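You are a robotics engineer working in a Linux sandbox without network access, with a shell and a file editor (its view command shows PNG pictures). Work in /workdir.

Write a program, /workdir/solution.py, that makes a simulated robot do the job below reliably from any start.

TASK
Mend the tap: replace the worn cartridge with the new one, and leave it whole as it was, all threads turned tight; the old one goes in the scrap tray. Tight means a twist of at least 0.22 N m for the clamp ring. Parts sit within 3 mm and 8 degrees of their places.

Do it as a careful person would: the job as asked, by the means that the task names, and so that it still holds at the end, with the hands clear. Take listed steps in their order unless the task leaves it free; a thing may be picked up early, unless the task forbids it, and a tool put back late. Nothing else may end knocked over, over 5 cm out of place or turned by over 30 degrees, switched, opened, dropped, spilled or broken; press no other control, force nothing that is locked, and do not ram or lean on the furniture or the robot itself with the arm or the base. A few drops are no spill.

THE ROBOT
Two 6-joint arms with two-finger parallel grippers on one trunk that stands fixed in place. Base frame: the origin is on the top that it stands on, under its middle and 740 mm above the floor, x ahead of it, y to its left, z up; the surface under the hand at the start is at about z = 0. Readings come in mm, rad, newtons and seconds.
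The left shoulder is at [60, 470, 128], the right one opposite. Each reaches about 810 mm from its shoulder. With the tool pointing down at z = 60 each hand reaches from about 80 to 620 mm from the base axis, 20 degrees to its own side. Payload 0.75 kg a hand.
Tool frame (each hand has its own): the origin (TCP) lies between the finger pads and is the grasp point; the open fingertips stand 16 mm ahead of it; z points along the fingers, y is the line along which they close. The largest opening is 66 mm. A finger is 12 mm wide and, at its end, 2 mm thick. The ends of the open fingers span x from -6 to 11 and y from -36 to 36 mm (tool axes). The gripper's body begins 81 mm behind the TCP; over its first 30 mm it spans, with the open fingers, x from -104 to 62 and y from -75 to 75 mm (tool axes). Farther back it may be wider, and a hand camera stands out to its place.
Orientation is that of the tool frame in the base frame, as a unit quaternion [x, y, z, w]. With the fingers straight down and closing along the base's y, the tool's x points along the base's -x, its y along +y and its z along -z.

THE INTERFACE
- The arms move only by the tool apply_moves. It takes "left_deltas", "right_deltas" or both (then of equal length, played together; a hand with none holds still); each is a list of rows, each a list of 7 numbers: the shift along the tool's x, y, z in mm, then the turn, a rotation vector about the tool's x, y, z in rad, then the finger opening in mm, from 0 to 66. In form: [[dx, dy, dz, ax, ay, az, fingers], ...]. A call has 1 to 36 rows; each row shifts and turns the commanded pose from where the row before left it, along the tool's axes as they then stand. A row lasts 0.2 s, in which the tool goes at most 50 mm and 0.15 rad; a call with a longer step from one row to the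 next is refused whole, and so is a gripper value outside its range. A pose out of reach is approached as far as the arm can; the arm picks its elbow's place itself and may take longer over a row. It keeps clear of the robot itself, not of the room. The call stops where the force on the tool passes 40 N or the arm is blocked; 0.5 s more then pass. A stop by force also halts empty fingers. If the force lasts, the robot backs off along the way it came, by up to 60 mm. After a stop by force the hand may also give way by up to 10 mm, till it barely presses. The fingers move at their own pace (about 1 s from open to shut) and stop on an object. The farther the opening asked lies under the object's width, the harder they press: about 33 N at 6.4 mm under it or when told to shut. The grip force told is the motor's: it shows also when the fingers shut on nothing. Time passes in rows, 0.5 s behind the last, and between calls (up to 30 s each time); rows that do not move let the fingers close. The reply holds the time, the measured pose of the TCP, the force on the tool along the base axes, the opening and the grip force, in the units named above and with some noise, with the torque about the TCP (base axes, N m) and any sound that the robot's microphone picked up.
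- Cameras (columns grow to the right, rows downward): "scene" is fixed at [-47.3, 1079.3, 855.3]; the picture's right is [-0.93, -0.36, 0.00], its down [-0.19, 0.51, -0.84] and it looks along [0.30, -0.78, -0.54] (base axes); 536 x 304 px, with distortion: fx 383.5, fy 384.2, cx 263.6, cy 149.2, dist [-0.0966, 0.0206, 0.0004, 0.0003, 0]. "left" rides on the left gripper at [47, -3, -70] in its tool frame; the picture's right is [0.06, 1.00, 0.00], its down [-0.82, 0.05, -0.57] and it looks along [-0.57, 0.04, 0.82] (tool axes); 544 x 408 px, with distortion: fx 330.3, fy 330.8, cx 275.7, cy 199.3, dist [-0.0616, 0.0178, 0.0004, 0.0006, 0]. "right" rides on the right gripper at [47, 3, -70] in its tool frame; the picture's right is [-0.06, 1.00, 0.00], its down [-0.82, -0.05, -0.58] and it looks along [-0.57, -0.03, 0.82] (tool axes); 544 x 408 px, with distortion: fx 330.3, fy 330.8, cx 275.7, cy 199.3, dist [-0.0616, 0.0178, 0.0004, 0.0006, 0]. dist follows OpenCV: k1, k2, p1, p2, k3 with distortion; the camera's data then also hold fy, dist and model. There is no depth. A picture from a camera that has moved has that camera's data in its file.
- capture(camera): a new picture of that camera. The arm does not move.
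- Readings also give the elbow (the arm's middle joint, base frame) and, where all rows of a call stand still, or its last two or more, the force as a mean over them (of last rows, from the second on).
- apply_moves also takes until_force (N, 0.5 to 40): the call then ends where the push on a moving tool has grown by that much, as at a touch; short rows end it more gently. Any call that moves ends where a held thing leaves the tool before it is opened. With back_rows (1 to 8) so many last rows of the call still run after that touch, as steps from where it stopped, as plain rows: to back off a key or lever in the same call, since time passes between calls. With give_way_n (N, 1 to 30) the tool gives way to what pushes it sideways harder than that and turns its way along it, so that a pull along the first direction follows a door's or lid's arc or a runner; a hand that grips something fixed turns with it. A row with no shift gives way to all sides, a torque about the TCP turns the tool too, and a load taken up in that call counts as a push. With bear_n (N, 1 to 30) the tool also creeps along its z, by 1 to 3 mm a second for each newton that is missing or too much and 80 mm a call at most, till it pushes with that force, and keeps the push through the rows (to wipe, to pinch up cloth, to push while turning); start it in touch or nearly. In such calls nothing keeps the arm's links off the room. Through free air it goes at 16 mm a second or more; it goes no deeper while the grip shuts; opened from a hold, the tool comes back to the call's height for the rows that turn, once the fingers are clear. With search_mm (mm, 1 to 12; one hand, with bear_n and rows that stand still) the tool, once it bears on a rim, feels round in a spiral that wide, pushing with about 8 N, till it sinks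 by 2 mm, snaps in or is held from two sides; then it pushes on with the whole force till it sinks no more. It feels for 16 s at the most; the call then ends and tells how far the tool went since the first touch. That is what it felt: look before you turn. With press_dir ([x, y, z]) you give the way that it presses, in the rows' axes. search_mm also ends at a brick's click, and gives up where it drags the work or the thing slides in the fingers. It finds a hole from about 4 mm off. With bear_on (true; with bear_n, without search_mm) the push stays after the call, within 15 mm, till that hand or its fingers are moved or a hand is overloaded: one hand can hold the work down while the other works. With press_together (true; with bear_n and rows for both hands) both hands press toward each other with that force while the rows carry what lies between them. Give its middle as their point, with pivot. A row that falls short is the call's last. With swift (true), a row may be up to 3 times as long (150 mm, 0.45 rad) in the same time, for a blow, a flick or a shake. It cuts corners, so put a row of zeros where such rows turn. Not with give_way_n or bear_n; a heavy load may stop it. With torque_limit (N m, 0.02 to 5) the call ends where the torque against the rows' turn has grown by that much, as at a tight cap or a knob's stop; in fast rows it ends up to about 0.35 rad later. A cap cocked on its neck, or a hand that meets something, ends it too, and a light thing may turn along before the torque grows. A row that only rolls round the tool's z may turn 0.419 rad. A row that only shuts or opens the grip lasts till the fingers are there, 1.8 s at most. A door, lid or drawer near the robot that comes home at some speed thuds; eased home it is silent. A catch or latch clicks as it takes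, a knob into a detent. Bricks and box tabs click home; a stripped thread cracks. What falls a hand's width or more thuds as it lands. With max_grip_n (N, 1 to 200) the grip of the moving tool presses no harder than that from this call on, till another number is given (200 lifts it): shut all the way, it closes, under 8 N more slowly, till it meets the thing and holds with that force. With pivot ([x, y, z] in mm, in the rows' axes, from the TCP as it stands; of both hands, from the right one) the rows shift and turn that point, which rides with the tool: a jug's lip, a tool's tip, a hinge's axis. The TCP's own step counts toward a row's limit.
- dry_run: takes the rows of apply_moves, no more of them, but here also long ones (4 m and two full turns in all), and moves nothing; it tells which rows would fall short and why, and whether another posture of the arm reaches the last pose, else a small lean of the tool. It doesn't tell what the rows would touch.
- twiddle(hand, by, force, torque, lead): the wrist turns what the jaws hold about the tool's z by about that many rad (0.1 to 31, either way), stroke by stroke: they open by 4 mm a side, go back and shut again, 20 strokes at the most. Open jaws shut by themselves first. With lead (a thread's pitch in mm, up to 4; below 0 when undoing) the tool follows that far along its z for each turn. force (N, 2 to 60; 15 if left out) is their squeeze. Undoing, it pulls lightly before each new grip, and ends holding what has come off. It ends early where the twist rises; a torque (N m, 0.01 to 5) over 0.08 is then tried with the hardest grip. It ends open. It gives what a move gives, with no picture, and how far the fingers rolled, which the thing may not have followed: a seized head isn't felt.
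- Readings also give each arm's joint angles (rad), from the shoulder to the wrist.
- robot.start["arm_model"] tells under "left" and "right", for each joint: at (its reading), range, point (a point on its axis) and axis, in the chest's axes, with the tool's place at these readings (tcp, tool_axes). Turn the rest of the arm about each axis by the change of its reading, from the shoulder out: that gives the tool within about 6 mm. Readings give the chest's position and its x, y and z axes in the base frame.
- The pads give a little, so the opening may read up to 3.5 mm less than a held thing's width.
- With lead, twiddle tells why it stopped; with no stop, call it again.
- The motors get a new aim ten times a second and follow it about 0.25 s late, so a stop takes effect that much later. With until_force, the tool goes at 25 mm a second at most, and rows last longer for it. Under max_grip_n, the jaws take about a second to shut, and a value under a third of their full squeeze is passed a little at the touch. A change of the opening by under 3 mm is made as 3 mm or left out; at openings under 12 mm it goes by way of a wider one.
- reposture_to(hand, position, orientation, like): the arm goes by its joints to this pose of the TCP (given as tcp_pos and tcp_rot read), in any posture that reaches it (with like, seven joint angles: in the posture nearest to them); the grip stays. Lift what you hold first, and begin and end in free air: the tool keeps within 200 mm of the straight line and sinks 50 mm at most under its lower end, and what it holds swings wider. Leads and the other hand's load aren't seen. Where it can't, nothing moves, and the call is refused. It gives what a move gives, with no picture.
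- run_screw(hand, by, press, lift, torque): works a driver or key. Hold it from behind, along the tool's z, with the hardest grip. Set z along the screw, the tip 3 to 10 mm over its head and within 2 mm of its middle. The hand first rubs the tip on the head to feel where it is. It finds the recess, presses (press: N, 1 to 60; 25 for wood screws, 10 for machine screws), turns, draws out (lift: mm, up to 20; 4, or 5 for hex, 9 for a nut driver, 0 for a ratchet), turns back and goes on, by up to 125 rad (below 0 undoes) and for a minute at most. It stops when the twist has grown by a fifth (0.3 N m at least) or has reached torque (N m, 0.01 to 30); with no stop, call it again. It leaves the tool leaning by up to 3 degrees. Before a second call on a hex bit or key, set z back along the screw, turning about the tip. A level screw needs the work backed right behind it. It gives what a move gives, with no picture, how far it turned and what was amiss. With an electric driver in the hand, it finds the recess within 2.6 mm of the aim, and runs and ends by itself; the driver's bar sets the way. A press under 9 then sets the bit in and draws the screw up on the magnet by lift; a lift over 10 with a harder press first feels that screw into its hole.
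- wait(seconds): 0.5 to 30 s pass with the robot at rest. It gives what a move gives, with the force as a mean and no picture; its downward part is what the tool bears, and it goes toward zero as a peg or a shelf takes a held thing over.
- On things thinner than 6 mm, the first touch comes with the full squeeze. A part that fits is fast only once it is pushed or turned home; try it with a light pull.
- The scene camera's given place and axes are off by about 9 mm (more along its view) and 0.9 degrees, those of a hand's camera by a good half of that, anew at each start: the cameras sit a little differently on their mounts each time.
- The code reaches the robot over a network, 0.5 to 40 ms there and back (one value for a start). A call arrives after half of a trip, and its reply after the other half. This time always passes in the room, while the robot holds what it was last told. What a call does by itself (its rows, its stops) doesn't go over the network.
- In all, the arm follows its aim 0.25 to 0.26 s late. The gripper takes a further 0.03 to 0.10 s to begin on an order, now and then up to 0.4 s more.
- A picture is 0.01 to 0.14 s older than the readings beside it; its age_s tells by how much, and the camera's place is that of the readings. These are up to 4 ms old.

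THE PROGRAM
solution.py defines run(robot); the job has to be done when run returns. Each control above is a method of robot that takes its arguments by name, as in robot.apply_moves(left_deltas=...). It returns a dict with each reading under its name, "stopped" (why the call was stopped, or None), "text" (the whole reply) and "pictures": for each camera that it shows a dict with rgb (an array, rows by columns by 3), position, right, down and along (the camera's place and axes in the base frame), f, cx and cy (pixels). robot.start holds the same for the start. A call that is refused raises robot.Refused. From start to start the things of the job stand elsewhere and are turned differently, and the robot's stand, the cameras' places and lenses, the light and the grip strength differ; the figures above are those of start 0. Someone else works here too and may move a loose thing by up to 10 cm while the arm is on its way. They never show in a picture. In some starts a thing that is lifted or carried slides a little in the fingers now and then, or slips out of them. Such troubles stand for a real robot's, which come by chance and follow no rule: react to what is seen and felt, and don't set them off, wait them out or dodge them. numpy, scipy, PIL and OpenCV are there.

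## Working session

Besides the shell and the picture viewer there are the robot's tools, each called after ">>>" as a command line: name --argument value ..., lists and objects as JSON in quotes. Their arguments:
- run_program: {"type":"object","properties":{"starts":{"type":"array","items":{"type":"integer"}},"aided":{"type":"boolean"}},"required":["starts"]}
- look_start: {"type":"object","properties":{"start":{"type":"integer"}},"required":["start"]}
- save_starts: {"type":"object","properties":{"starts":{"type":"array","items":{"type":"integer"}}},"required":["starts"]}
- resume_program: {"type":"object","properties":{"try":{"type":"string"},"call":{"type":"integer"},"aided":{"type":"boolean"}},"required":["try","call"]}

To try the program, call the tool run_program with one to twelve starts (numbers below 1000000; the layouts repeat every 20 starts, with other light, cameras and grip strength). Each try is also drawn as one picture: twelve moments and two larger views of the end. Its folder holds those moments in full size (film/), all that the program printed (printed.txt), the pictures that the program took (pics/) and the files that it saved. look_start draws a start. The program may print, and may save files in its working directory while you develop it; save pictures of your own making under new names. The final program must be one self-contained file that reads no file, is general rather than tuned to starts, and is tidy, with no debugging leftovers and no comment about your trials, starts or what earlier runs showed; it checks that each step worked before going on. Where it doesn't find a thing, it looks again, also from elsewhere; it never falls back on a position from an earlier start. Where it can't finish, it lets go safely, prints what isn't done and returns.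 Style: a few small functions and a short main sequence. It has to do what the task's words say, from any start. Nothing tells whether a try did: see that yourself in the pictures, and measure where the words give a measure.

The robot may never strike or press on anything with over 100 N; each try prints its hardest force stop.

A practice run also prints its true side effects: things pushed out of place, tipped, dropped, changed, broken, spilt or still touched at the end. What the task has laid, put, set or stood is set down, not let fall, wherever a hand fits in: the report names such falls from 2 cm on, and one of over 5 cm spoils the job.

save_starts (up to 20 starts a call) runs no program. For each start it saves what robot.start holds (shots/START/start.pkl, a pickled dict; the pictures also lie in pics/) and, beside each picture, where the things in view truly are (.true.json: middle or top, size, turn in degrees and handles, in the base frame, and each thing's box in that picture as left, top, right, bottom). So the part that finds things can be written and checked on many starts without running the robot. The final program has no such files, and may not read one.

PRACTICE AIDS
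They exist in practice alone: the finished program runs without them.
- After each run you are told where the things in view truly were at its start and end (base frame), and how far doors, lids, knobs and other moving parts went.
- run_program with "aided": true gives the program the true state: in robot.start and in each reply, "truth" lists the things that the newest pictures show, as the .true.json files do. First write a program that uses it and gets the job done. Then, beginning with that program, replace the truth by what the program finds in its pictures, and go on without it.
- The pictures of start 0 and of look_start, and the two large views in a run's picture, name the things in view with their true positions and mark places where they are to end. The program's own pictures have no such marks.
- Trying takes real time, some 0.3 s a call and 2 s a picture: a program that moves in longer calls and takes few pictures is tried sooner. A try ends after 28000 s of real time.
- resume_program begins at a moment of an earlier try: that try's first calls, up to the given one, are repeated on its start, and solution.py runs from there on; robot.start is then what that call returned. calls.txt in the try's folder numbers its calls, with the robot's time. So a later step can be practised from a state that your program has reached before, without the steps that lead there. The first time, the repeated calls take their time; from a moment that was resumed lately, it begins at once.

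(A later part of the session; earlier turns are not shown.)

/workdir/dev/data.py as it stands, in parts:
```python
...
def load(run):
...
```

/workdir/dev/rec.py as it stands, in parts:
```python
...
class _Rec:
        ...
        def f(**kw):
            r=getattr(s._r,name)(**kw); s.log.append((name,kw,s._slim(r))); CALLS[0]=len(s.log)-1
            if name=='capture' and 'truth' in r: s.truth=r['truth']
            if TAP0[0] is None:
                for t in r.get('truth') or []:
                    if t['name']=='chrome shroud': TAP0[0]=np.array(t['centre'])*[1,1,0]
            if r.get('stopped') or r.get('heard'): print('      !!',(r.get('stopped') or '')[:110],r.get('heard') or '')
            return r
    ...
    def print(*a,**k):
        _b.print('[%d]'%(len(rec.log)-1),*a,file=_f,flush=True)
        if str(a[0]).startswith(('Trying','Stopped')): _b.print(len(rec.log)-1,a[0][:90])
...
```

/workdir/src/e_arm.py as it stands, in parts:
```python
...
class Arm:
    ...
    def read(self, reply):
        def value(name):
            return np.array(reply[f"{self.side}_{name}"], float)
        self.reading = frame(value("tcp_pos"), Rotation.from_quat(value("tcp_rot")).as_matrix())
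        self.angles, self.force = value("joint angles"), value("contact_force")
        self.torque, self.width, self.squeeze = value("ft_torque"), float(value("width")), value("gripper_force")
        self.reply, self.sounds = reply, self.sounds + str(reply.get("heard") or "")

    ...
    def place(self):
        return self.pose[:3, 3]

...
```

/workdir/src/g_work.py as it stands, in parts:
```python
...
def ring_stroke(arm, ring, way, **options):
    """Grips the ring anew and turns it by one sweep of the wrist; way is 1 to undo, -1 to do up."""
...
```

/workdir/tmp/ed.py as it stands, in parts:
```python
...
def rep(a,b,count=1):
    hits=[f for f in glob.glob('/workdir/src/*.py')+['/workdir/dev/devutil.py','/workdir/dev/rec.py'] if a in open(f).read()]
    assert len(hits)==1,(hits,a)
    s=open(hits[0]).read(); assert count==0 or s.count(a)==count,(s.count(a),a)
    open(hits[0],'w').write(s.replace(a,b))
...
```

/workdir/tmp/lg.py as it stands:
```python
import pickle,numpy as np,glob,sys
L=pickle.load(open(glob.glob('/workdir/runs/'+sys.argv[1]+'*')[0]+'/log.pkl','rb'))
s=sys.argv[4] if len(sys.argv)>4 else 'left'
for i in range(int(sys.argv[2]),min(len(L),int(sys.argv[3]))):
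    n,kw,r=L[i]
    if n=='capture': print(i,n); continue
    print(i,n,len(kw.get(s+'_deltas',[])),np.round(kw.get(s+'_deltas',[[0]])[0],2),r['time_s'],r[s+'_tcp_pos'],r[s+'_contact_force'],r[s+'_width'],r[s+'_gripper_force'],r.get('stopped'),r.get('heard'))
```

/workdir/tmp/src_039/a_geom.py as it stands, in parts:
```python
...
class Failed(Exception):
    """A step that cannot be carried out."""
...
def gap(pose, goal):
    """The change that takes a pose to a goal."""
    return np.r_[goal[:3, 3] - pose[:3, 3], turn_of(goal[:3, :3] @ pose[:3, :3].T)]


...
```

```bash
cd /workdir && cat tmp/ed.py && grep -n "def unscrew" -A22 src/*.py && grep -n "def settle" -A18 src/*.py && grep -n "def set_down" -A22 src/*.py && grep -n "def ring_stroke" -A16 src/*.py; cat > tmp/fz.py <<'E'
import pickle,glob,numpy as np,re
F=[]
for d in glob.glob('/workdir/runs/04[7]_*')+glob.glob('/workdir/runs/039_*'):
    try: L=pickle.load(open(d+'/log.pkl','rb'))
    except Exception as e: continue
    import os
    fs=[f for f in os.listdir(d) if f.endswith('.txt')]
    txt=''.join(open(d+'/'+f).read() for f in fs if f not in('calls.txt',))
    for m in re.finditer(r'\[(\d+)\] settle',txt):
        i=int(m.group(1)); n,kw,r=L[i]
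        s='left' if 'left_deltas' in kw else 'right'
        F.append((r[s+'_contact_force'][2],d[-14:],i))
F.sort(); print(len(F),F[-12:]); print(np.percentile([f[0] for f in F],[1,10,50,90,99]))
E
python3 tmp/fz.py
```

```text
import glob
def rep(a,b,count=1):
    hits=[f for f in glob.glob('/workdir/src/*.py')+['/workdir/dev/devutil.py','/workdir/dev/rec.py'] if a in open(f).read()]
    assert len(hits)==1,(hits,a)
    s=open(hits[0]).read(); assert count==0 or s.count(a)==count,(s.count(a),a)
    open(hits[0],'w').write(s.replace(a,b))
def fn(name,text):
    """replace a top-level function or a method"""
    import re
    for f in glob.glob('/workdir/src/*.py'):
        s=open(f).read(); m=re.search(r'^( *)(def|class) %s[(:]'%name,s,re.M)
        if m:
            e=re.search(r'\n+(?= {0,%d}\S|\Z)'%len(m[1]),s[m.end():]); text=text.strip('\n')
            open(f,'w').write(s[:m.start()]+text+s[m.end()+(e.start() if text else e.end()):]); return
    raise KeyError(name)
src/g_work.py:293:def unscrew(bench, arm, ring):
src/g_work.py-294-    """Undoes the ring until a light pull lifts it."""
src/g_work.py-295-    for strokes in (5, 1, 2, 2):
src/g_work.py-296-        for _ in range(strokes):
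src/g_work.py-297-            ring_stroke(arm, ring, 1)
src/g_work.py-298-        ring.pose = frame(UP * (ring.seat + ring.proud))
src/g_work.py-299-        grip_on_tap(bench, arm, ring)
src/g_work.py-300-        height = arm.place[2]
src/g_work.py-301-        for _ in range(6):
src/g_work.py-302-            arm.shift(UP * 6, 3)
src/g_work.py-303-            st(arm, '   pull')  #DEV
src/g_work.py-304-            if arm.place[2] > height + 6:
src/g_work.py-305-                return
src/g_work.py-306-            if arm.force[2] < -16:
src/g_work.py-307-                break
src/g_work.py-308-        arm.load = None
src/g_work.py-309-    raise Failed("the ring does not come undone")
src/g_work.py-310-
src/g_work.py-311-
src/g_work.py-312-def take_off(bench, arm, part):
src/g_work.py-313-    """Lifts a part off the tap."""
src/g_work.py-314-    arm.fingers(part.width + 26)
src/g_work.py-315-    part.pose = frame(UP * part.seat)
src/e_arm.py:178:    def settle(self, goal, within=.9, level=2.5, tries=5):
src/e_arm.py-179-        """Comes down onto a pose with every joint moving the same way as always, so that
src/e_arm.py-180-        friction and play leave the hand at the same spot each time."""
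src/e_arm.py-181-        for k in range(tries):
src/e_arm.py-182-            aim = nudged(self.pose, gap(self.pose, goal) * (1 if k < 2 else .6))
src/e_arm.py-183-            above = aim @ self.swing(self.BACK_OFF)
src/e_arm.py-184-            if not self.play(self.rows([above, above, aim], 12) + self.still(1)):
src/e_arm.py-185-                raise Failed(f"the {self.side} hand has met something")
src/e_arm.py-186-            miss = gap(self.pose, goal)
src/e_arm.py-187-            if np.hypot(*miss[:2]) < within and abs(miss[2]) < level and np.linalg.norm(miss[3:]) < .02 * within:
src/e_arm.py-188-                break
src/e_arm.py-189-        if VERB: print('   settle', k + 1, show(miss))  #DEV
src/e_arm.py-190-
src/e_arm.py-191-    def wobble_down(self, depth, radius, count=36, twist=0.):
src/e_arm.py-192-        """Sinks while the wrist sways the fingers in a small circle."""
src/e_arm.py-193-        start, wrist, poses = self.pose, frame((0, 0, -200)), []
src/e_arm.py-194-        for k in range(1, count + 1):
src/e_arm.py-195-            share = min(.4 + .8 * k / count, 1, (count - k) / 4)
src/e_arm.py-196-            sway = share * radius / 200 * np.array([np.cos(k * .9), np.sin(k * .9), 0])
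src/g_work.py:225:def set_down(bench, arm, place, colour):
src/g_work.py-226-    """Stands the load at a place if the ground there has that colour; tells whether it did."""
src/g_work.py-227-    part, goal = arm.load, landing(bench, arm, place)
src/g_work.py-228-    for height in (70, 25):
src/g_work.py-229-        travel(bench, arm, raised(goal, height) @ inverse(arm.held))
src/g_work.py-230-        if not ground_is(check_load(arm), part, place, colour):
src/g_work.py-231-            return False
src/g_work.py-232-    arm.settle(raised(goal, 8) @ inverse(arm.held), 4, 3, 3)
src/g_work.py-233-    landed = lower(arm, 20, 4)
src/g_work.py-234-    check_load(arm)
src/g_work.py-235-    if not landed or np.linalg.norm(gap(part.pose, goal)[:3] / (15, 15, 7)) > 1:
src/g_work.py-236-        return False
src/g_work.py-237-    let_go(arm)
src/g_work.py-238-    part.pose = frame((*part.place[:2], goal[2, 3]), goal[:3, :3])
src/g_work.py-239-    return True
src/g_work.py-240-
src/g_work.py-241-
src/g_work.py-242-def onto_table(bench, arm, arms):
src/g_work.py-243-    """Stands the load on a free spot that the given arms reach."""
src/g_work.py-244-    for _ in range(4):
src/g_work.py-245-        spot = bench.free_spot(arm.load, arms, (-30, 130, 0) if arms == (bench.left,) else (-60, -120, 0))
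src/g_work.py-246-        if set_down(bench, arm, spot, "table"):
src/g_work.py-247-            return
src/g_work.py:280:def ring_stroke(arm, ring, way, **options):
src/g_work.py-281-    """Grips the ring anew and turns it by one sweep of the wrist; way is 1 to undo, -1 to do up."""
src/g_work.py-282-    yaw = arm.bearing(np.zeros(3)) - way * SWEEP / 2
src/g_work.py-283-    arm.fingers(60)
src/g_work.py-284-    arm.roll_to(yaw)
src/g_work.py-285-    arm.go(hand_down(UP * (ring.seat + 2 + ring.grip), yaw) @ frame((-1, 0, 0)), 2)
src/g_work.py-286-    arm.fingers(0)
src/g_work.py-287-    st(arm, '   stroke')  #DEV
src/g_work.py-288-    if not arm.holds(ring):
src/g_work.py-289-        raise Failed("the fingers do not close on the ring")
src/g_work.py-290-    return arm.play([[0, 0, -.06 * way, 0, 0, -way * SWEEP / 30, 0]] * 30, **options)
src/g_work.py-291-
src/g_work.py-292-
src/g_work.py-293-def unscrew(bench, arm, ring):
src/g_work.py-294-    """Undoes the ring until a light pull lifts it."""
src/g_work.py-295-    for strokes in (5, 1, 2, 2):
src/g_work.py-296-        for _ in range(strokes):
0 []Traceback (most recent call last):
  File "/workdir/tmp/fz.py", line 13, in <module>
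    F.sort(); print(len(F),F[-12:]); print(np.percentile([f[0] for f in F],[1,10,50,90,99]))
                                           ~~~~~~~~~~~~~^^^^^^^^^^^^^^^^^^^^^^^^^^^^^^^^^^^
    return _quantile_unchecked(
        a, q, axis, out, overwrite_input, method, keepdims, weights)
    return _ureduce(a,
                    func=_quantile_ureduce_func,
    ...<5 lines>...
                    overwrite_input=overwrite_input,
                    method=method)
    r = func(a, **kwargs)
    result = _quantile(arr,
                       quantiles=q,
    ...<2 lines>...
                       out=out,
                       weights=wgt)
    slices_having_nans = np.isnan(arr[-1, ...])
                                  ~~~^^^^^^^^^
IndexError: index -1 is out of bounds for axis 0 with size 0
```

```bash
cd /workdir && cat d.sh s.sh b.sh; ls runs/047_start3052*; cat dev/v.py
```

```text
#!/bin/bash
cat /workdir/runs/$1*/dev.txt | sed 's/  */ /g; s/\[ /[/g; s/ \]/]/g; s/ T \[[^]]*\]//; s/ gf .*//; s/ t [0-9.]* p / /' | cut -c1-${2:-190}
#!/bin/bash
./d.sh $1 200 | grep -v -E 'wobble|tight|stroke|settle|lower|search \[|KEEP' | sed 's/np.float64//g; s/\([0-9]\.[0-9][0-9]\)[0-9]*/\1/g; s/ yaw -\?0 | true//' | cut -c1-${2:-125}
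#!/bin/bash
# b.sh exp.py [state.pkl]
cd /workdir
{ cat src/[a-y]_*.py dev/devutil.py; [ -n "$2" ] && echo "BLOB='$(base64 -w0 $2)'"; cat $1 dev/rec.py; } > solution.py
python3 -c "import ast;ast.parse(open('solution.py').read())"
calls.txt
dev.txt
film
film.png
fits.pkl
keep_110.pkl
keep_225.pkl
keep_289.pkl
keep_336.pkl
keep_499.pkl
keep_52.pkl
keep_549.pkl
keep_593.pkl
keep_79.pkl
log.pkl
map.png
pics
printed.txt
solution.py
state.pkl
VERB=True
```

```bash
cd /workdir && head -30 runs/047_start3052/dev.txt | cut -c1-150; sed -i "s/r'\\\\\[(\\\\d+)\\\\\] settle'/r'\\\\[ *(\\\\d+)\\\\] +settle'/" tmp/fz.py; grep finditer tmp/fz.py; python3 tmp/fz.py
```

```text
[2] mount right [-3.69  1.98  0.25] [0.4  0.18 0.14]
[4] mount left [-3.65  0.29  2.96] [-0.14 -0.3  -0.12]
[5] find_tap left 0.6120099 [291.  84.   0.] 0.0
[7]    plate 262 263 4 [  0.6  -17.97  -0.77] [2.06 0.57 2.94] -0.19 0.23
[7]    learn [291.22  98.14  -0.08] [-2.86  0.    0.09  0.13 -0.33  1.72 -0.  ] left [ 0.12 -0.63  0.07] [0.16 0.04 0.03]
[9]    plate 202 202 4 [-3.71 -1.52 -0.96] [-0.09 -0.36 -0.08] -0.34 0.11
[9]    learn [293.93  99.88  -0.03] [-1.71  0.    0.11  0.17 -0.49  1.55  1.09] left [-1.3  -0.47 -0.28] [-0.06 -0.17 -0.04]
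[12]    plate 104 109 3 [-0.71  2.57 -1.06] [-0.6  -0.48 -0.14] -0.46 0.12
[12]    learn [294.43  99.32  -0.01] [-1.23  0.    0.12  0.14 -0.5   1.39  1.53] left [-0.58  1.34 -0.75] [-0.46 -0.38 -0.11]
[15]    plate 114 124 1 [-11.42  -4.37  30.19] [ 0.94  0.84 -0.05] 0.25 0.23
[19]    plate 85 85 1 [ 1.41 -2.78  0.49] [ 0.35 -0.03  0.05] -0.22 0.08
[23]    plate 86 86 1 [ 1.37 -3.18  0.14] [ 0.48 -0.02  0.04] -0.25 0.07
[27]    plate 88 88 1 [ 0.86 -3.01  0.39] [ 0.34 -0.05 -0.08] -0.26 0.10
[29]    plate 184 185 2 [ 1.    1.59 -0.47] [-0.41 -0.26  0.06] 0.08 0.16
[29]    learn [294.57  98.39  -0.05] [-0.7   0.    0.13  0.13 -0.43  1.21  2.05] left [ 0.1   0.29 -0.35] [-0.22 -0.22  0.06]
[34]    plate 228 228 2 [ -5.69 -13.76   1.41] [ 1.31  0.59 -3.02] 0.04 0.13
[34]    learn [292.68 104.23  -0.04] [ 2.84  0.   -0.19 -0.14  1.16 -0.51 -0.01] left [ 0.36 -0.22  0.04] [0.06 0.08 0.01]
[36]    plate 153 153 3 [ 1.59  3.04 -1.16] [-0.07  0.03  0.1 ] -0.12 0.16
[36]    learn [294.5  102.89   0.08] [ 1.63  0.   -0.12 -0.11  1.17 -0.51  1.15] left [ 0.65  0.4  -0.28] [ 0.01 -0.03  0.06]
[39]    plate 215 216 2 [-0.65 -1.31  0.61] [ 0.   -0.14  0.29] 0.03 0.17
[39]    learn [297.19 102.79  -0.11] [ 0.9   0.   -0.25  0.08  1.   -0.61  1.76] left [-0.02 -0.52  0.24] [0.04 0.03 0.16]
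[41]    plate 98 100 1 [-1.   -1.49  0.87] [ 0.13 -0.09  0.06] 0.22 0.14
[43]    plate 199 200 2 [-1.13 -2.22 -1.09] [ 0.56 -0.21  0.2 ] 0.11 0.16
[43]    learn [298.25 103.59  -0.04] [ 0.5   0.   -0.23  0.04  1.06 -0.72  2.12] left [-0.66 -0.61 -0.93] [ 0.41 -0.23  0.15]
[52] blue [-226.87  -33.59    0.  ] 71.82080078125 31.067914962768555 0.33794179990007206
[52] KEEP 52
[52] tray [-136.07 -287.42    0.  ] new [-228.57  -22.88    0.  ]
[52] BRING lever to_table
[56]    locate lever l 0.52 [  1.7   1.4 140.4] tilt [-2.8 -0. ] ERR [ 0.8  1.5 -0.1] yaw -0 | true tilt 2 
[62]    settle 4 [-0.04 -0.48 -0.84] [ 0.02 -0.01 -0.29]
    for m in re.finditer(r'\[ *(\d+)\] +settle',txt):
628 [(5.6, 's/039_start148', 363), (5.6, 's/039_start150', 103), (5.6, 's/047_start156', 438), (5.7, 's/039_start139', 261), (5.7, 's/039_start141', 468), (5.7, 's/039_start150', 340), (5.7, 's/047_start159', 438), (5.8, '/047_start3052', 366), (5.8, 's/039_start150', 402), (5.9, 's/047_start158', 181), (6.1, 's/047_start158', 339), (6.5, 's/039_start139', 427)]
[-2.3  1.6  4.   5.1  5.7]
```

```bash
cd /workdir/tmp && cat > e90.py <<'E'
from ed import *
rep('''            miss = gap(self.pose, goal)
            if np.hypot(*miss[:2]) < within and abs(miss[2]) < level and np.linalg.norm(miss[3:]) < .02 * within:
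                break
''','''            miss, touching = gap(self.pose, goal), self.force[2] > 10
            aside = max(np.hypot(*miss[:2]), 50 * np.linalg.norm(miss[3:]))
            if touching or aside < within and abs(miss[2]) < level:
                break
''')
rep('''    for strokes in (5, 1, 2, 2):
        for _ in range(strokes):
            ring_stroke(arm, ring, 1)
''','''    undone = ring.place[2] > ring.seat + .75 * ring.proud
    for strokes in (0, 2, 4, 2) if undone else (5, 1, 2, 2):
        for _ in range(strokes):
            if not ring_stroke(arm, ring, 1):
                raise Failed("the ring jams")
''')
E
python3 e90.py; cd ..; grep -n "def take_off" -A26 src/g_work.py; grep -h "locate ring" runs/047*/dev.txt runs/039*/dev.txt | awk '{print}' | grep -E "\[ *-?[0-9]\.[0-9]* +-?[0-9]\.[0-9]* +(9[0-9]|10[0-9])" | wc -l; for d in runs/047* runs/039*; do grep -A1 "BRING ring to_table" $d/dev.txt | grep locate | head -1| cut -c1-80; done
```

```text
314:def take_off(bench, arm, part):
315-    """Lifts a part off the tap."""
316-    arm.fingers(part.width + 26)
317-    part.pose = frame(UP * part.seat)
318-    for x, z, yaw in ((2.5, 55, 0), (-15, 70, -.7), (10, 45, .5)):
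319-        travel(bench, arm, hand_down((x, 0, part.seat + part.grip + z), yaw))
320-        if locate(arm.look(), part, 4, 8, tilt=.05):
321-            break
322-    else:
323-        part.pose = frame()
324-        raise Failed(f"the {part.name} does not show on the tap")
325-    if part is bench.ring:
326-        unscrew(bench, arm, part)
327-    else:
328-        grip_on_tap(bench, arm, part)
329-    for _ in range(3):
330-        arm.shift(UP * (part.clear + 4 - (arm.pose @ arm.held)[2, 3]), 6)
331-        st(arm, '   lift')  #DEV
332-        check_load(arm)
333-        if part.place[2] > part.clear - 8:
334-            return
335-    raise Failed(f"the {part.name} does not come off")
336-
337-
338-def ease_on(arm, offset):
339-    """Feels the load down onto the tap with a light push; tells whether it got all the way."""
340-    part = arm.load
80
[109]    locate ring l 0.54 [-0.2 -0.1 98.6] tilt [-0.3 -0.5] ERR [-0.3 -0.3  0.
[138]    locate ring l 0.56 [-0.6 -1.6 99.4] tilt [-0.7  1.7] ERR [-0.8 -1.1  1.
[113]    locate ring l 0.53 [-0.4  0.3 98.1] tilt [ 0.4 -0.3] ERR [-0.3  0.2  0.
[107]    locate ring l 0.54 [ 1.  -0.6 98.2] tilt [ 0.  -0.2] ERR [ 1.  -0.7  0.
[113]    locate ring l 0.54 [-0.1 -0.1 97.9] tilt [-0.  -0.4] ERR [-0.1 -0.2 -0.
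[111]    locate ring l 0.53 [-0.5 -1.  98.2] tilt [0.3 0.1] ERR [-0.4 -1.   0.2]
[111]    locate ring l 0.50 [-0.6 -0.1 98.3] tilt [0.4 0.6] ERR [-0.5  0.   0.3]
[101]    locate ring l 0.58 [ 0.5 -0.3 98.3] tilt [0.1 0.1] ERR [ 0.5 -0.2  0.3]
[115]    locate ring l 0.54 [ 0.2 -0.3 98.3] tilt [0.5 0.6] ERR [ 0.3 -0.1  0.3]
[107]    locate ring l 0.52 [ -1.6  -2.6 100.1] tilt [2.6 2.8] ERR [-0.9 -1.8  2
[137]    locate ring l 0.58 [-0.4 -0.6 98.9] tilt [ 0.5 -0.2] ERR [-0.2 -0.7  0.
[115]    locate ring l 0.57 [-0.2 -0.1 98.6] tilt [0.2 0.2] ERR [-0.1 -0.   0.6]
[109]    locate ring l 0.46 [-0.3 -2.4 99.1] tilt [0.3 2.7] ERR [-0.2 -1.6  1.1]
[100]    locate ring l 0.56 [-0.4 -0.3 99. ] tilt [0.2 0.2] ERR [-0.4 -0.3  1. ]
[113]    locate ring l 0.57 [ 0.2  0.  98.8] tilt [0.1 0.3] ERR [0.3 0.1 0.8] ya
[128]    locate ring l 0.55 [-0.2  0.3 98.1] tilt [-0.1  0.1] ERR [-0.3  0.3  0.
[107]    locate ring l 0.54 [-0.4 -0.3 98.4] tilt [0.1 0.4] ERR [-0.4 -0.2  0.4]
[130]    locate ring l 0.55 [-0.8 -0.9 97.8] tilt [0.2 0.4] ERR [-0.7 -0.7 -0.2]
[106]    locate ring l 0.56 [-0.7 -0.  98.4] tilt [0.2 0.1] ERR [-0.7 -0.   0.4]
[109]    locate ring l 0.55 [ 0.3 -0.3 97.7] tilt [0.3 0.4] ERR [ 0.4 -0.2 -0.3]
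[101]    locate ring l 0.54 [ 0.2 -0.7 98.9] tilt [-0.1 -0.1] ERR [ 0.2 -0.7  0.
[102]    locate ring l 0.53 [-0.3 -0.7 97.7] tilt [0.3 1.2] ERR [-0.2 -0.4 -0.3]
[111]    locate ring l 0.56 [-0.8 -0.8 98.1] tilt [ 0. -0.] ERR [-0.8 -0.8  0.1]
[115]    locate ring l 0.53 [-0.7 -0.7 99.3] tilt [-0.2  0.3] ERR [-0.7 -0.6  1.
```

```bash
cd /workdir && ./b.sh dev/v.py
```

```text
(no output)
```

>>> run_program --starts '[3052,160,161,162,163,164,165,166]' --aided true

```text
start 3052: the program ran to its end; ended at 1748 s after 755 calls; force stops 0; side effects: none; picture: runs/048_start3052/film.png
truly, at the start (base frame, mm): new cartridge middle [72.0, 73.0, 33.0], turned -47.0 degrees; tap lever middle [270.0, 100.0, 157.0], turned -90.0 degrees; chrome shroud middle [300.0, 100.0, 115.0], turned -90.0 degrees; scrap tray top [166.0, -186.0, 4.0], turned -70.0 degrees; leaflet middle [466.0, 373.0, 133.0], turned -82.0 degrees; scrap tray middle [166.0, -186.0, 13.0], turned -70.0 degrees
truly, at the end (base frame, mm): new cartridge middle [298.0, 100.0, 125.0], turned -89.0 degrees; tap lever middle [236.0, 396.0, 13.0], turned 66.0 degrees; chrome shroud middle [300.0, 100.0, 115.0], turned 129.0 degrees; worn cartridge middle [166.0, -186.0, 37.0], turned -89.0 degrees; scrap tray top [166.0, -186.0, 4.0], turned -70.0 degrees; scrap tray middle [166.0, -186.0, 13.0], turned -70.0 degrees
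328 Trying again: the shroud is no longer where it was.
393 Trying again: the lever is slipping from the fingers.
403 Trying again: the lever does not show on the tap.
456 Trying again: the left hand does not find the lever.
495 Trying again: the right hand does not find the lever.
554 Trying again: the left hand does not find the lever.
594 Trying again: the right hand does not find the lever.
653 Trying again: the left hand does not find the lever.
693 Trying again: the right hand does not find the lever.
752 Trying again: the left hand does not find the lever.
752 Stopped, as the left hand does not find the lever. Not done:

start 160: the program ran to its end; ended at 763 s after 452 calls; force stops 0; side effects: none; picture: runs/048_start160/film.png
truly, at the start (base frame, mm): new cartridge middle [324.0, -30.0, 33.0], turned 45.0 degrees; tap lever middle [320.0, 100.0, 157.0], turned -90.0 degrees; chrome shroud middle [350.0, 100.0, 115.0], turned -90.0 degrees; scrap tray top [197.0, -61.0, 4.0], turned -176.0 degrees; scrap tray middle [197.0, -61.0, 13.0], turned -176.0 degrees; leaflet middle [562.0, 222.0, 133.0], turned -95.0 degrees
truly, at the end (base frame, mm): tap lever middle [320.0, 100.0, 157.0], turned -89.0 degrees; chrome shroud middle [350.0, 100.0, 115.0], turned -90.0 degrees; worn cartridge middle [200.0, -66.0, 37.0], turned -92.0 degrees; scrap tray top [197.0, -61.0, 4.0], turned -176.0 degrees; scrap tray middle [197.0, -61.0, 13.0], turned -176.0 degrees; leaflet middle [562.0, 222.0, 133.0], turned -95.0 degrees
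407 Trying again: the lever is slipping from the fingers.

start 161: the program ran to its end; ended at 730 s after 423 calls; force stops 0; side effects: none; picture: runs/048_start161/film.png
truly, at the start (base frame, mm): new cartridge middle [292.0, -30.0, 33.0], turned 141.0 degrees; tap lever middle [270.0, 100.0, 157.0], turned -90.0 degrees; chrome shroud middle [300.0, 100.0, 115.0], turned -90.0 degrees; scrap tray top [145.0, -19.0, 4.0], turned -69.0 degrees; scrap tray middle [145.0, -19.0, 13.0], turned -69.0 degrees; leaflet middle [630.0, 228.0, 133.0], turned -93.0 degrees
truly, at the end (base frame, mm): tap lever middle [270.0, 100.0, 157.0], turned -89.0 degrees; chrome shroud middle [300.0, 100.0, 115.0], turned -89.0 degrees; worn cartridge middle [143.0, -17.0, 37.0], turned -123.0 degrees; scrap tray top [145.0, -19.0, 4.0], turned -69.0 degrees; scrap tray middle [145.0, -19.0, 13.0], turned -69.0 degrees

start 162: the program ran to its end; ended at 816 s after 459 calls; force stops 0; side effects: none; picture: runs/048_start162/film.png
truly, at the start (base frame, mm): new cartridge middle [171.0, -132.0, 33.0], turned 35.0 degrees; tap lever middle [170.0, 0.0, 157.0], turned -90.0 degrees; chrome shroud middle [200.0, 0.0, 115.0], turned -90.0 degrees; scrap tray top [117.0, -246.0, 4.0], turned 43.0 degrees; leaflet middle [474.0, 275.0, 133.0], turned -77.0 degrees; scrap tray middle [117.0, -246.0, 13.0], turned 43.0 degrees
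truly, at the end (base frame, mm): tap lever middle [170.0, 0.0, 157.0], turned -88.0 degrees; chrome shroud middle [200.0, 0.0, 115.0], turned -90.0 degrees; worn cartridge middle [119.0, -247.0, 37.0], turned -91.0 degrees; scrap tray top [117.0, -246.0, 4.0], turned 43.0 degrees; scrap tray middle [117.0, -246.0, 13.0], turned 43.0 degrees; leaflet middle [474.0, 275.0, 133.0], turned -77.0 degrees

start 163: the program ran to its end; ended at 751 s after 432 calls; force stops 0; side effects: none; picture: runs/048_start163/film.png
truly, at the start (base frame, mm): new cartridge middle [306.0, -58.0, 33.0], turned 61.0 degrees; tap lever middle [320.0, 100.0, 157.0], turned -90.0 degrees; chrome shroud middle [350.0, 100.0, 115.0], turned -90.0 degrees; scrap tray top [186.0, -111.0, 4.0], turned 44.0 degrees; scrap tray middle [186.0, -111.0, 13.0], turned 44.0 degrees; leaflet middle [567.0, 270.0, 133.0], turned -79.0 degrees
truly, at the end (base frame, mm): tap lever middle [320.0, 99.0, 158.0], turned -88.0 degrees; chrome shroud middle [350.0, 100.0, 115.0], turned -90.0 degrees; worn cartridge middle [184.0, -112.0, 37.0], turned -89.0 degrees; scrap tray top [186.0, -111.0, 4.0], turned 44.0 degrees; scrap tray middle [186.0, -111.0, 13.0], turned 44.0 degrees; leaflet middle [567.0, 270.0, 133.0], turned -79.0 degrees

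start 164: the program ran to its end; ended at 753 s after 449 calls; force stops 0; side effects: none; picture: runs/048_start164/film.png
truly, at the start (base frame, mm): new cartridge middle [386.0, -22.0, 33.0], turned -117.0 degrees; tap lever middle [170.0, 100.0, 157.0], turned -90.0 degrees; chrome shroud middle [200.0, 100.0, 115.0], turned -90.0 degrees; scrap tray top [179.0, -80.0, 4.0], turned 32.0 degrees; leaflet middle [408.0, 370.0, 133.0], turned -99.0 degrees; scrap tray middle [179.0, -80.0, 13.0], turned 32.0 degrees
truly, at the end (base frame, mm): tap lever middle [170.0, 100.0, 158.0], turned -90.0 degrees; chrome shroud middle [200.0, 100.0, 115.0], turned -90.0 degrees; worn cartridge middle [176.0, -79.0, 37.0], turned -91.0 degrees; scrap tray top [179.0, -80.0, 4.0], turned 32.0 degrees; leaflet middle [408.0, 370.0, 133.0], turned -99.0 degrees; scrap tray middle [179.0, -80.0, 13.0], turned 32.0 degrees

start 165: the program ran to its end; ended at 694 s after 417 calls; force stops 0; side effects: none; picture: runs/048_start165/film.png
truly, at the start (base frame, mm): new cartridge middle [224.0, 34.0, 33.0], turned -104.0 degrees; tap lever middle [320.0, 100.0, 157.0], turned -90.0 degrees; chrome shroud middle [350.0, 100.0, 115.0], turned -90.0 degrees; scrap tray top [322.0, -135.0, 4.0], turned 174.0 degrees; leaflet middle [604.0, 371.0, 133.0], turned -96.0 degrees
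truly, at the end (base frame, mm): tap lever middle [320.0, 99.0, 157.0], turned -89.0 degrees; chrome shroud middle [350.0, 100.0, 115.0], turned -90.0 degrees; worn cartridge middle [318.0, -140.0, 37.0], turned -89.0 degrees; scrap tray top [322.0, -135.0, 4.0], turned 174.0 degrees; scrap tray middle [322.0, -135.0, 13.0], turned 174.0 degrees

start 166: the program ran to its end; ended at 780 s after 448 calls; force stops 0; side effects: none; picture: runs/048_start166/film.png
truly, at the start (base frame, mm): new cartridge middle [121.0, -149.0, 33.0], turned 149.0 degrees; tap lever middle [270.0, 100.0, 157.0], turned -90.0 degrees; chrome shroud middle [300.0, 100.0, 115.0], turned -90.0 degrees; scrap tray top [253.0, -135.0, 4.0], turned 100.0 degrees; scrap tray middle [253.0, -135.0, 13.0], turned 100.0 degrees; leaflet middle [596.0, 342.0, 133.0], turned -77.0 degrees
truly, at the end (base frame, mm): tap lever middle [270.0, 100.0, 157.0], turned -90.0 degrees; chrome shroud middle [300.0, 100.0, 115.0], turned -72.0 degrees; worn cartridge middle [253.0, -139.0, 37.0], turned -90.0 degrees; scrap tray top [253.0, -135.0, 4.0], turned 100.0 degrees; scrap tray middle [253.0, -135.0, 13.0], turned 100.0 degrees; leaflet middle [596.0, 342.0, 133.0], turned -77.0 degrees
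291 Trying again: the ring is slipping from the fingers.
360 Trying again: the shroud is no longer where it was.
```

```bash
cd /workdir && ./d.sh 048_start3052 170 | awk -F'[][]' '$2>=372 && $2<=460' | head -90; python3 tmp/lg.py 048_start3052 386 404
```

```text
[374] settle 2 [0.29 -0.23 -2.27] [0.12 0.18 0.08]
[375] locate shroud l 0.40 [-0.6 0.1 91.5] tilt [1.4 -0.2] ERR [-0. 0.1 -0.5] yaw 0 | true tilt 0 
[375] KEEP 375
[375] BRING lever to_tap
[380] locate lever l 0.54 [-29.1 128.4 0.] tilt [0. 0.] ERR [-0.1 0.5 0.] yaw -0 | true tilt 0 
[381] grip [0. 0.] 0.0
[383] locate lever l 0.47 [-29.4 127.9 0.1] tilt [0. 0.] ERR [-0.4 0. 0.1] yaw -0 | true tilt 0 
[385] settle 2 [-0.17 -0.22 0.61] [-0.17 0.21 -0.08]
[386] locate lever l 0.52 [-29.5 127.9 0.] tilt [0. -0.] ERR [-0.5 0.1 0.] yaw -0 | true tilt 0 
[388] held lever l 0.50 [-29.9 128.6 -0.5] tilt [-0.2 0.5] ERR [-0.9 -0.4 -0.6] yaw 0 | true tilt 0 hand [2.5 -0.3 22.6]
[391] held lever l 0.17 [-2.7 3.2 181.1] tilt [-10.3 -0.2] ERR [-8.3 -3.3 16.4] yaw 6 | true tilt 30 hand [2.5 -0.9 29.8]
[391] held lever l 0.49 [9.1 3.6 176.8] tilt [-31.6 0.7] ERR [1.1 0.1 -1.8] yaw 0 | true tilt 30 hand [-9.3 -0.6 34.2]
[393] !! stopped in row 5 (left hand): the held thing left the tool; the commanded pose is now the measured one thud
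[393] Trying again: the lever is slipping from the fingers.
[393] BRING lever to_tap
[399] locate lever l -0.01 [-5.1 0.1 132.5] tilt [2.8 -0.2] ERR [29.9 -298.5 139.] yaw -151 | true tilt 174 
[401] locate lever l -0.00 [-5.2 1.6 132.6] tilt [2.9 2.7] ERR [29.8 -291.3 138.9] yaw -160 | true tilt 174 
[403] locate lever l 0.04 [-4.7 -2.3 132.8] tilt [2.3 1.9] ERR [30.3 -293.9 138.8] yaw -163 | true tilt 174 
[403] Trying again: the lever does not show on the tap.
[403] BRING lever to_tap
[405] locate lever l -0.02 [7.6 -0.2 0.] tilt [0. -0.] ERR [41.6 -294.5 5.] yaw -159 | true tilt 174 
[405] search [0.1 0.08 0.05 0.08]
[405] search 0 lever l 0.10 [26.3 8.5 0.] tilt [0. -0.] ERR [60.5 -290.8 5.] yaw -150 | true tilt 174 
[407] locate lever l 0.04 [-2.4 9.6 0.] tilt [-0. 0.] ERR [31.7 -289.1 5.] yaw -151 | true tilt 174 
[407] search [0.02 -0.11 -0.18 -0.05]
[407] search 0 lever l 0.02 [-24.6 -8.1 -0.] tilt [0. -0.] ERR [9.8 -298.7 5.] yaw -166 | true tilt 174 
[409] locate lever l 0.09 [8.7 -5.6 0.] tilt [-0. 0.] ERR [42.7 -301.9 5.] yaw -155 | true tilt 174 
[409] search [0.09 -0.13 0.11 0.13]
[409] search 0 lever l 0.13 [9.1 -5.5 -0.] tilt [0. 0.] ERR [87.3 -275. 5.] yaw 86 | true tilt 174 
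[411] locate lever l -0.06 [-6.5 10. 0.] tilt [0. 0.] ERR [27.5 -285.6 5.] yaw -157 | true tilt 174 
[411] search [-0.02 0.06 0.05 -0.11]
[411] search 0 lever l 0.06 [70.8 4.9 -0.] tilt [0. 0.] ERR [156. -312.3 5.] yaw -21 | true tilt 174 
[413] locate lever l -0.14 [10. 1.5 -0.] tilt [-0. -0.] ERR [45.6 -304.2 5.] yaw -137 | true tilt 174 
[413] search [-0.02 -0.13 0.17 -0.09]
[413] search 0 lever l 0.17 [106.4 119.6 0.] tilt [-0. -0.] ERR [196.9 -162.3 5.] yaw 52 | true tilt 174 
[415] locate lever l 0.05 [-4. -8.3 0.] tilt [0. 0.] ERR [30.1 -301.4 5.] yaw -162 | true tilt 174 
[415] search [0.18 0.17 0.16 0.1]
[415] search 0 lever l 0.18 [-125.1 -224.4 0.] tilt [0. -0.] ERR [-91. -523.5 5.] yaw -150 | true tilt 174 
[417] locate lever l 0.03 [-2.9 7.9 0.] tilt [-0. 0.] ERR [35.5 -303.8 5.] yaw -125 | true tilt 174 
[417] search [0.07 0.06 0.03 0.07]
[417] search 0 lever l 0.07 [-61.8 223.6 -0.] tilt [0. -0.] ERR [-20.6 -52.9 5.] yaw 163 | true tilt 174 
[419] locate lever l -0.36 [3.9 -1.8 -0.] tilt [0. 0.] ERR [43.2 -314.8 5.] yaw -121 | true tilt 174 
[419] search [0.02 0.01 0.02 0.02]
[419] search 0 lever l 0.02 [204.2 128.9 -0.] tilt [-0. 0.] ERR [238.8 -173.3 5.] yaw -144 | true tilt 174 
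[421] locate lever l 0.02 [-4.2 1.6 -0.] tilt [0. -0.] ERR [29.9 -291.7 5.] yaw -161 | true tilt 174 
[421] search [-0.05 -0.08 -0.15 -0.01]
[421] search 0 lever l -0.01 [-111.1 65.5 0.] tilt [-0. -0.] ERR [-59.5 -203.1 5.] yaw 138 | true tilt 174 
[423] locate lever l -0.15 [4.9 10. -0.] tilt [0. -0.] ERR [41.1 -297.4 5.] yaw -134 | true tilt 174 
[423] search [0.18 0.03 -0.17 0.19]
[423] search 0 lever l 0.19 [-34.7 284.2 0.] tilt [-0. -0.] ERR [20.1 16.8 5.] yaw 132 | true tilt 174 
[425] locate lever l -0.36 [8.4 -0.8 -0.] tilt [0. 0.] ERR [50.8 -317.7 5.] yaw -112 | true tilt 174 
[425] search [0.02 -0.03 0.02 0.]
[425] search 0 lever l 0.02 [297.7 -8.7 0.] tilt [0. 0.] ERR [391.7 -304.3 5.] yaw 25 | true tilt 174 
[427] locate lever l -0.01 [2.4 -5.7 -0.] tilt [0. 0.] ERR [37.2 -308.5 5.] yaw -143 | true tilt 174 
[427] search [-0.07 -0.13 -0.02 -0.15]
[427] search 0 lever l -0.02 [-176.2 -40. 0.] tilt [0. -0.] ERR [-88.3 -354.2 5.] yaw -13 | true tilt 174 
[429] locate lever l -0.36 [4.6 -6.2 -0.] tilt [0. 0.] ERR [44.2 -319.6 5.] yaw -120 | true tilt 174 
[429] search [0.07 0.05 0.06 0.05]
[429] search 0 lever l 0.07 [-37.9 286.5 -0.] tilt [-0. 0.] ERR [-3. -2.1 5.] yaw -170 | true tilt 174 
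[431] locate lever l -0.05 [0.2 1.1 -0.] tilt [0. 0.] ERR [43.3 -316.4 5.] yaw -110 | true tilt 174 
[431] search [0.2 0.12 0.15 0.13]
[431] search 0 lever l 0.20 [-141.4 -278.6 -0.] tilt [0. -0.] ERR [-101.6 -556.8 5.] yaw 168 | true tilt 174 
[433] locate lever l -0.04 [-8.1 8.3 -0.] tilt [0. 0.] ERR [30.5 -303.6 5.] yaw -124 | true tilt 174 
[433] search [-0.05 0.01 0.01 -0.09]
[433] search 0 lever l 0.01 [-117.1 272.4 0.] tilt [-0. -0.] ERR [-33. -45.8 5.] yaw -24 | true tilt 174 
[435] locate lever l -0.36 [-0.7 -2.2 0.] tilt [0. -0.] ERR [40.3 -317.5 5.] yaw -116 | true tilt 174 
[435] search [0.14 0.13 0.13 0.14]
[435] search 0 lever l 0.14 [220.5 114.7 -0.] tilt [0. -0.] ERR [263.5 -159.9 5.] yaw 158 | true tilt 174 
[437] locate lever l -0.36 [0.6 -4. -0.] tilt [0. 0.] ERR [42.2 -320. 5.] yaw -114 | true tilt 174 
[437] search [0.12 -0.01 0.02 0.02]
[437] search 0 lever l 0.12 [-26.4 280.5 -0.] tilt [-0. -0.] ERR [10.2 -3.3 5.] yaw 180 | true tilt 174 
[439] locate lever l -0.36 [6.3 -4.9 -0.] tilt [0. 0.] ERR [47.2 -320. 5.] yaw -116 | true tilt 174 
[439] search [0.05 -0. 0.1 0.01]
[439] search 0 lever l 0.10 [227.5 183.7 0.] tilt [0. 0.] ERR [313.8 -92.2 5.] yaw 66 | true tilt 174 
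[441] locate lever l -0.36 [4.2 -6.4 -0.] tilt [0. 0.] ERR [43. -318.8 5.] yaw -123 | true tilt 174 
[441] search [-0.04 0.02 0.1 -0.16]
[441] search 0 lever l 0.10 [218.7 227.4 0.] tilt [0. 0.] ERR [301.4 -45.1 5.] yaw 76 | true tilt 174 
[446] locate lever l -0.36 [3.9 -6.8 -0.] tilt [-0. 0.] ERR [43.7 -320.6 5.] yaw -120 | true tilt 174 
[446] search [0.08 0.14 0.14 0.13]
[446] search 0 lever l 0.14 [135.4 416.2 0.] tilt [0. -0.] ERR [222.8 101.4 5.] yaw -15 | true tilt 174 
[448] locate lever l -0.36 [5.1 -4.1 -0.] tilt [-0. 0.] ERR [45.8 -319. 5.] yaw -117 | true tilt 174 
[448] search [0.07 0.06 0.07 0.07]
[448] search 0 lever l 0.07 [102.9 404. -0.] tilt [-0. -0.] ERR [190.1 127. 5.] yaw 63 | true tilt 174 
[450] locate lever l -0.36 [1.3 -3.7 -0.] tilt [-0. 0.] ERR [42.2 -318.8 5.] yaw -116 | true tilt 174 
[450] search [0.03 0.14 0.12 0.13]
[450] search 0 lever l 0.14 [79.6 452.3 -0.] tilt [-0. -0.] ERR [140.4 126.4 5.] yaw -72 | true tilt 174 
[452] locate lever l -0.36 [5.4 -4.5 -0.] tilt [-0. 0.] ERR [46. -319.4 5.] yaw -117 | true tilt 174 
[452] search [0.13 0.09 0.11 0.11]
[452] search 0 lever l 0.13 [297.8 328.4 -0.] tilt [0. -0.] ERR [334.7 45.3 5.] yaw 178 | true tilt 174 
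[454] locate lever l -0.36 [3.4 -4.2 -0.] tilt [0. 0.] ERR [43.9 -318.7 5.] yaw -118 | true tilt 174 
386 capture
387 apply_moves 2 [0. 0. 0. 0. 0. 0. 0.] 673.4 [271.5, 223.8, 23.1] [-0.8, -0.8, 4.8] 42.0 32.7 None None
388 capture
389 apply_moves 5 [  0.     0.05 -10.     0.     0.     0.     0.  ] 675.7 [267.6, 229.3, 63.7] [1.4, -0.5, -8.2] 42.6 32.7 None None
390 apply_moves 19 [-1.97 -8.16 -8.8   0.   -0.    0.    0.  ] 680.1 [296.4, 99.1, 212.5] [-6.7, 10.5, -6.5] 42.6 32.9 None None
391 capture
392 apply_moves 10 [-7.23  0.23 -5.56  0.    0.13 -0.01  0.  ] 684.2 [311.8, 89.8, 195.6] [6.8, -7.5, 0.0] 42.6 33.0 None None
393 apply_moves 10 [ 7.45  3.06 -6.87  0.01 -0.02  0.    0.  ] 686.0 [301.0, 103.7, 233.4] [-3.8, 1.2, -1.4] 0.0 24.3 stopped in row 5 (left hand): the held thing left the tool; the commanded pose is now the measured one thud
394 apply_moves 2 [0. 0. 0. 0. 0. 0. 0.] 686.9 [301.0, 103.7, 233.4] [-2.1, 2.2, -1.2] 0.0 24.6 None None
395 apply_moves 2 [ 0.  0.  0.  0.  0.  0. 24.] 688.3 [300.9, 103.7, 233.4] [-9.5, 9.3, -6.0] 24.0 0.0 None None
396 apply_moves 5 [ 4.94  0.12 -8.7   0.    0.    0.   24.  ] 689.8 [300.3, 103.9, 276.1] [-16.2, 14.5, -13.1] 24.0 0.0 None None
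397 apply_moves 2 [ 0.  0.  0.  0.  0.  0. 66.] 691.4 [300.5, 103.9, 276.1] [2.7, -4.5, 2.3] 65.7 0.0 None None
398 apply_moves 7 [-4.22 -1.35  8.17 -0.   -0.08  0.   66.  ] 693.3 [299.3, 94.9, 214.1] [10.4, -14.3, 5.3] 65.7 0.1 None None
399 capture
400 apply_moves 7 [ 2.97  0.09 -3.69 -0.   -0.    0.12 66.  ] 696.2 [282.7, 97.6, 234.1] [0.2, -1.3, -5.5] 65.7 0.0 None None
401 capture
402 apply_moves 11 [-2.01  1.33  2.26  0.   -0.   -0.12 66.  ] 699.5 [303.6, 94.4, 224.0] [-3.2, 4.1, 1.0] 65.7 0.1 None None
403 capture
```

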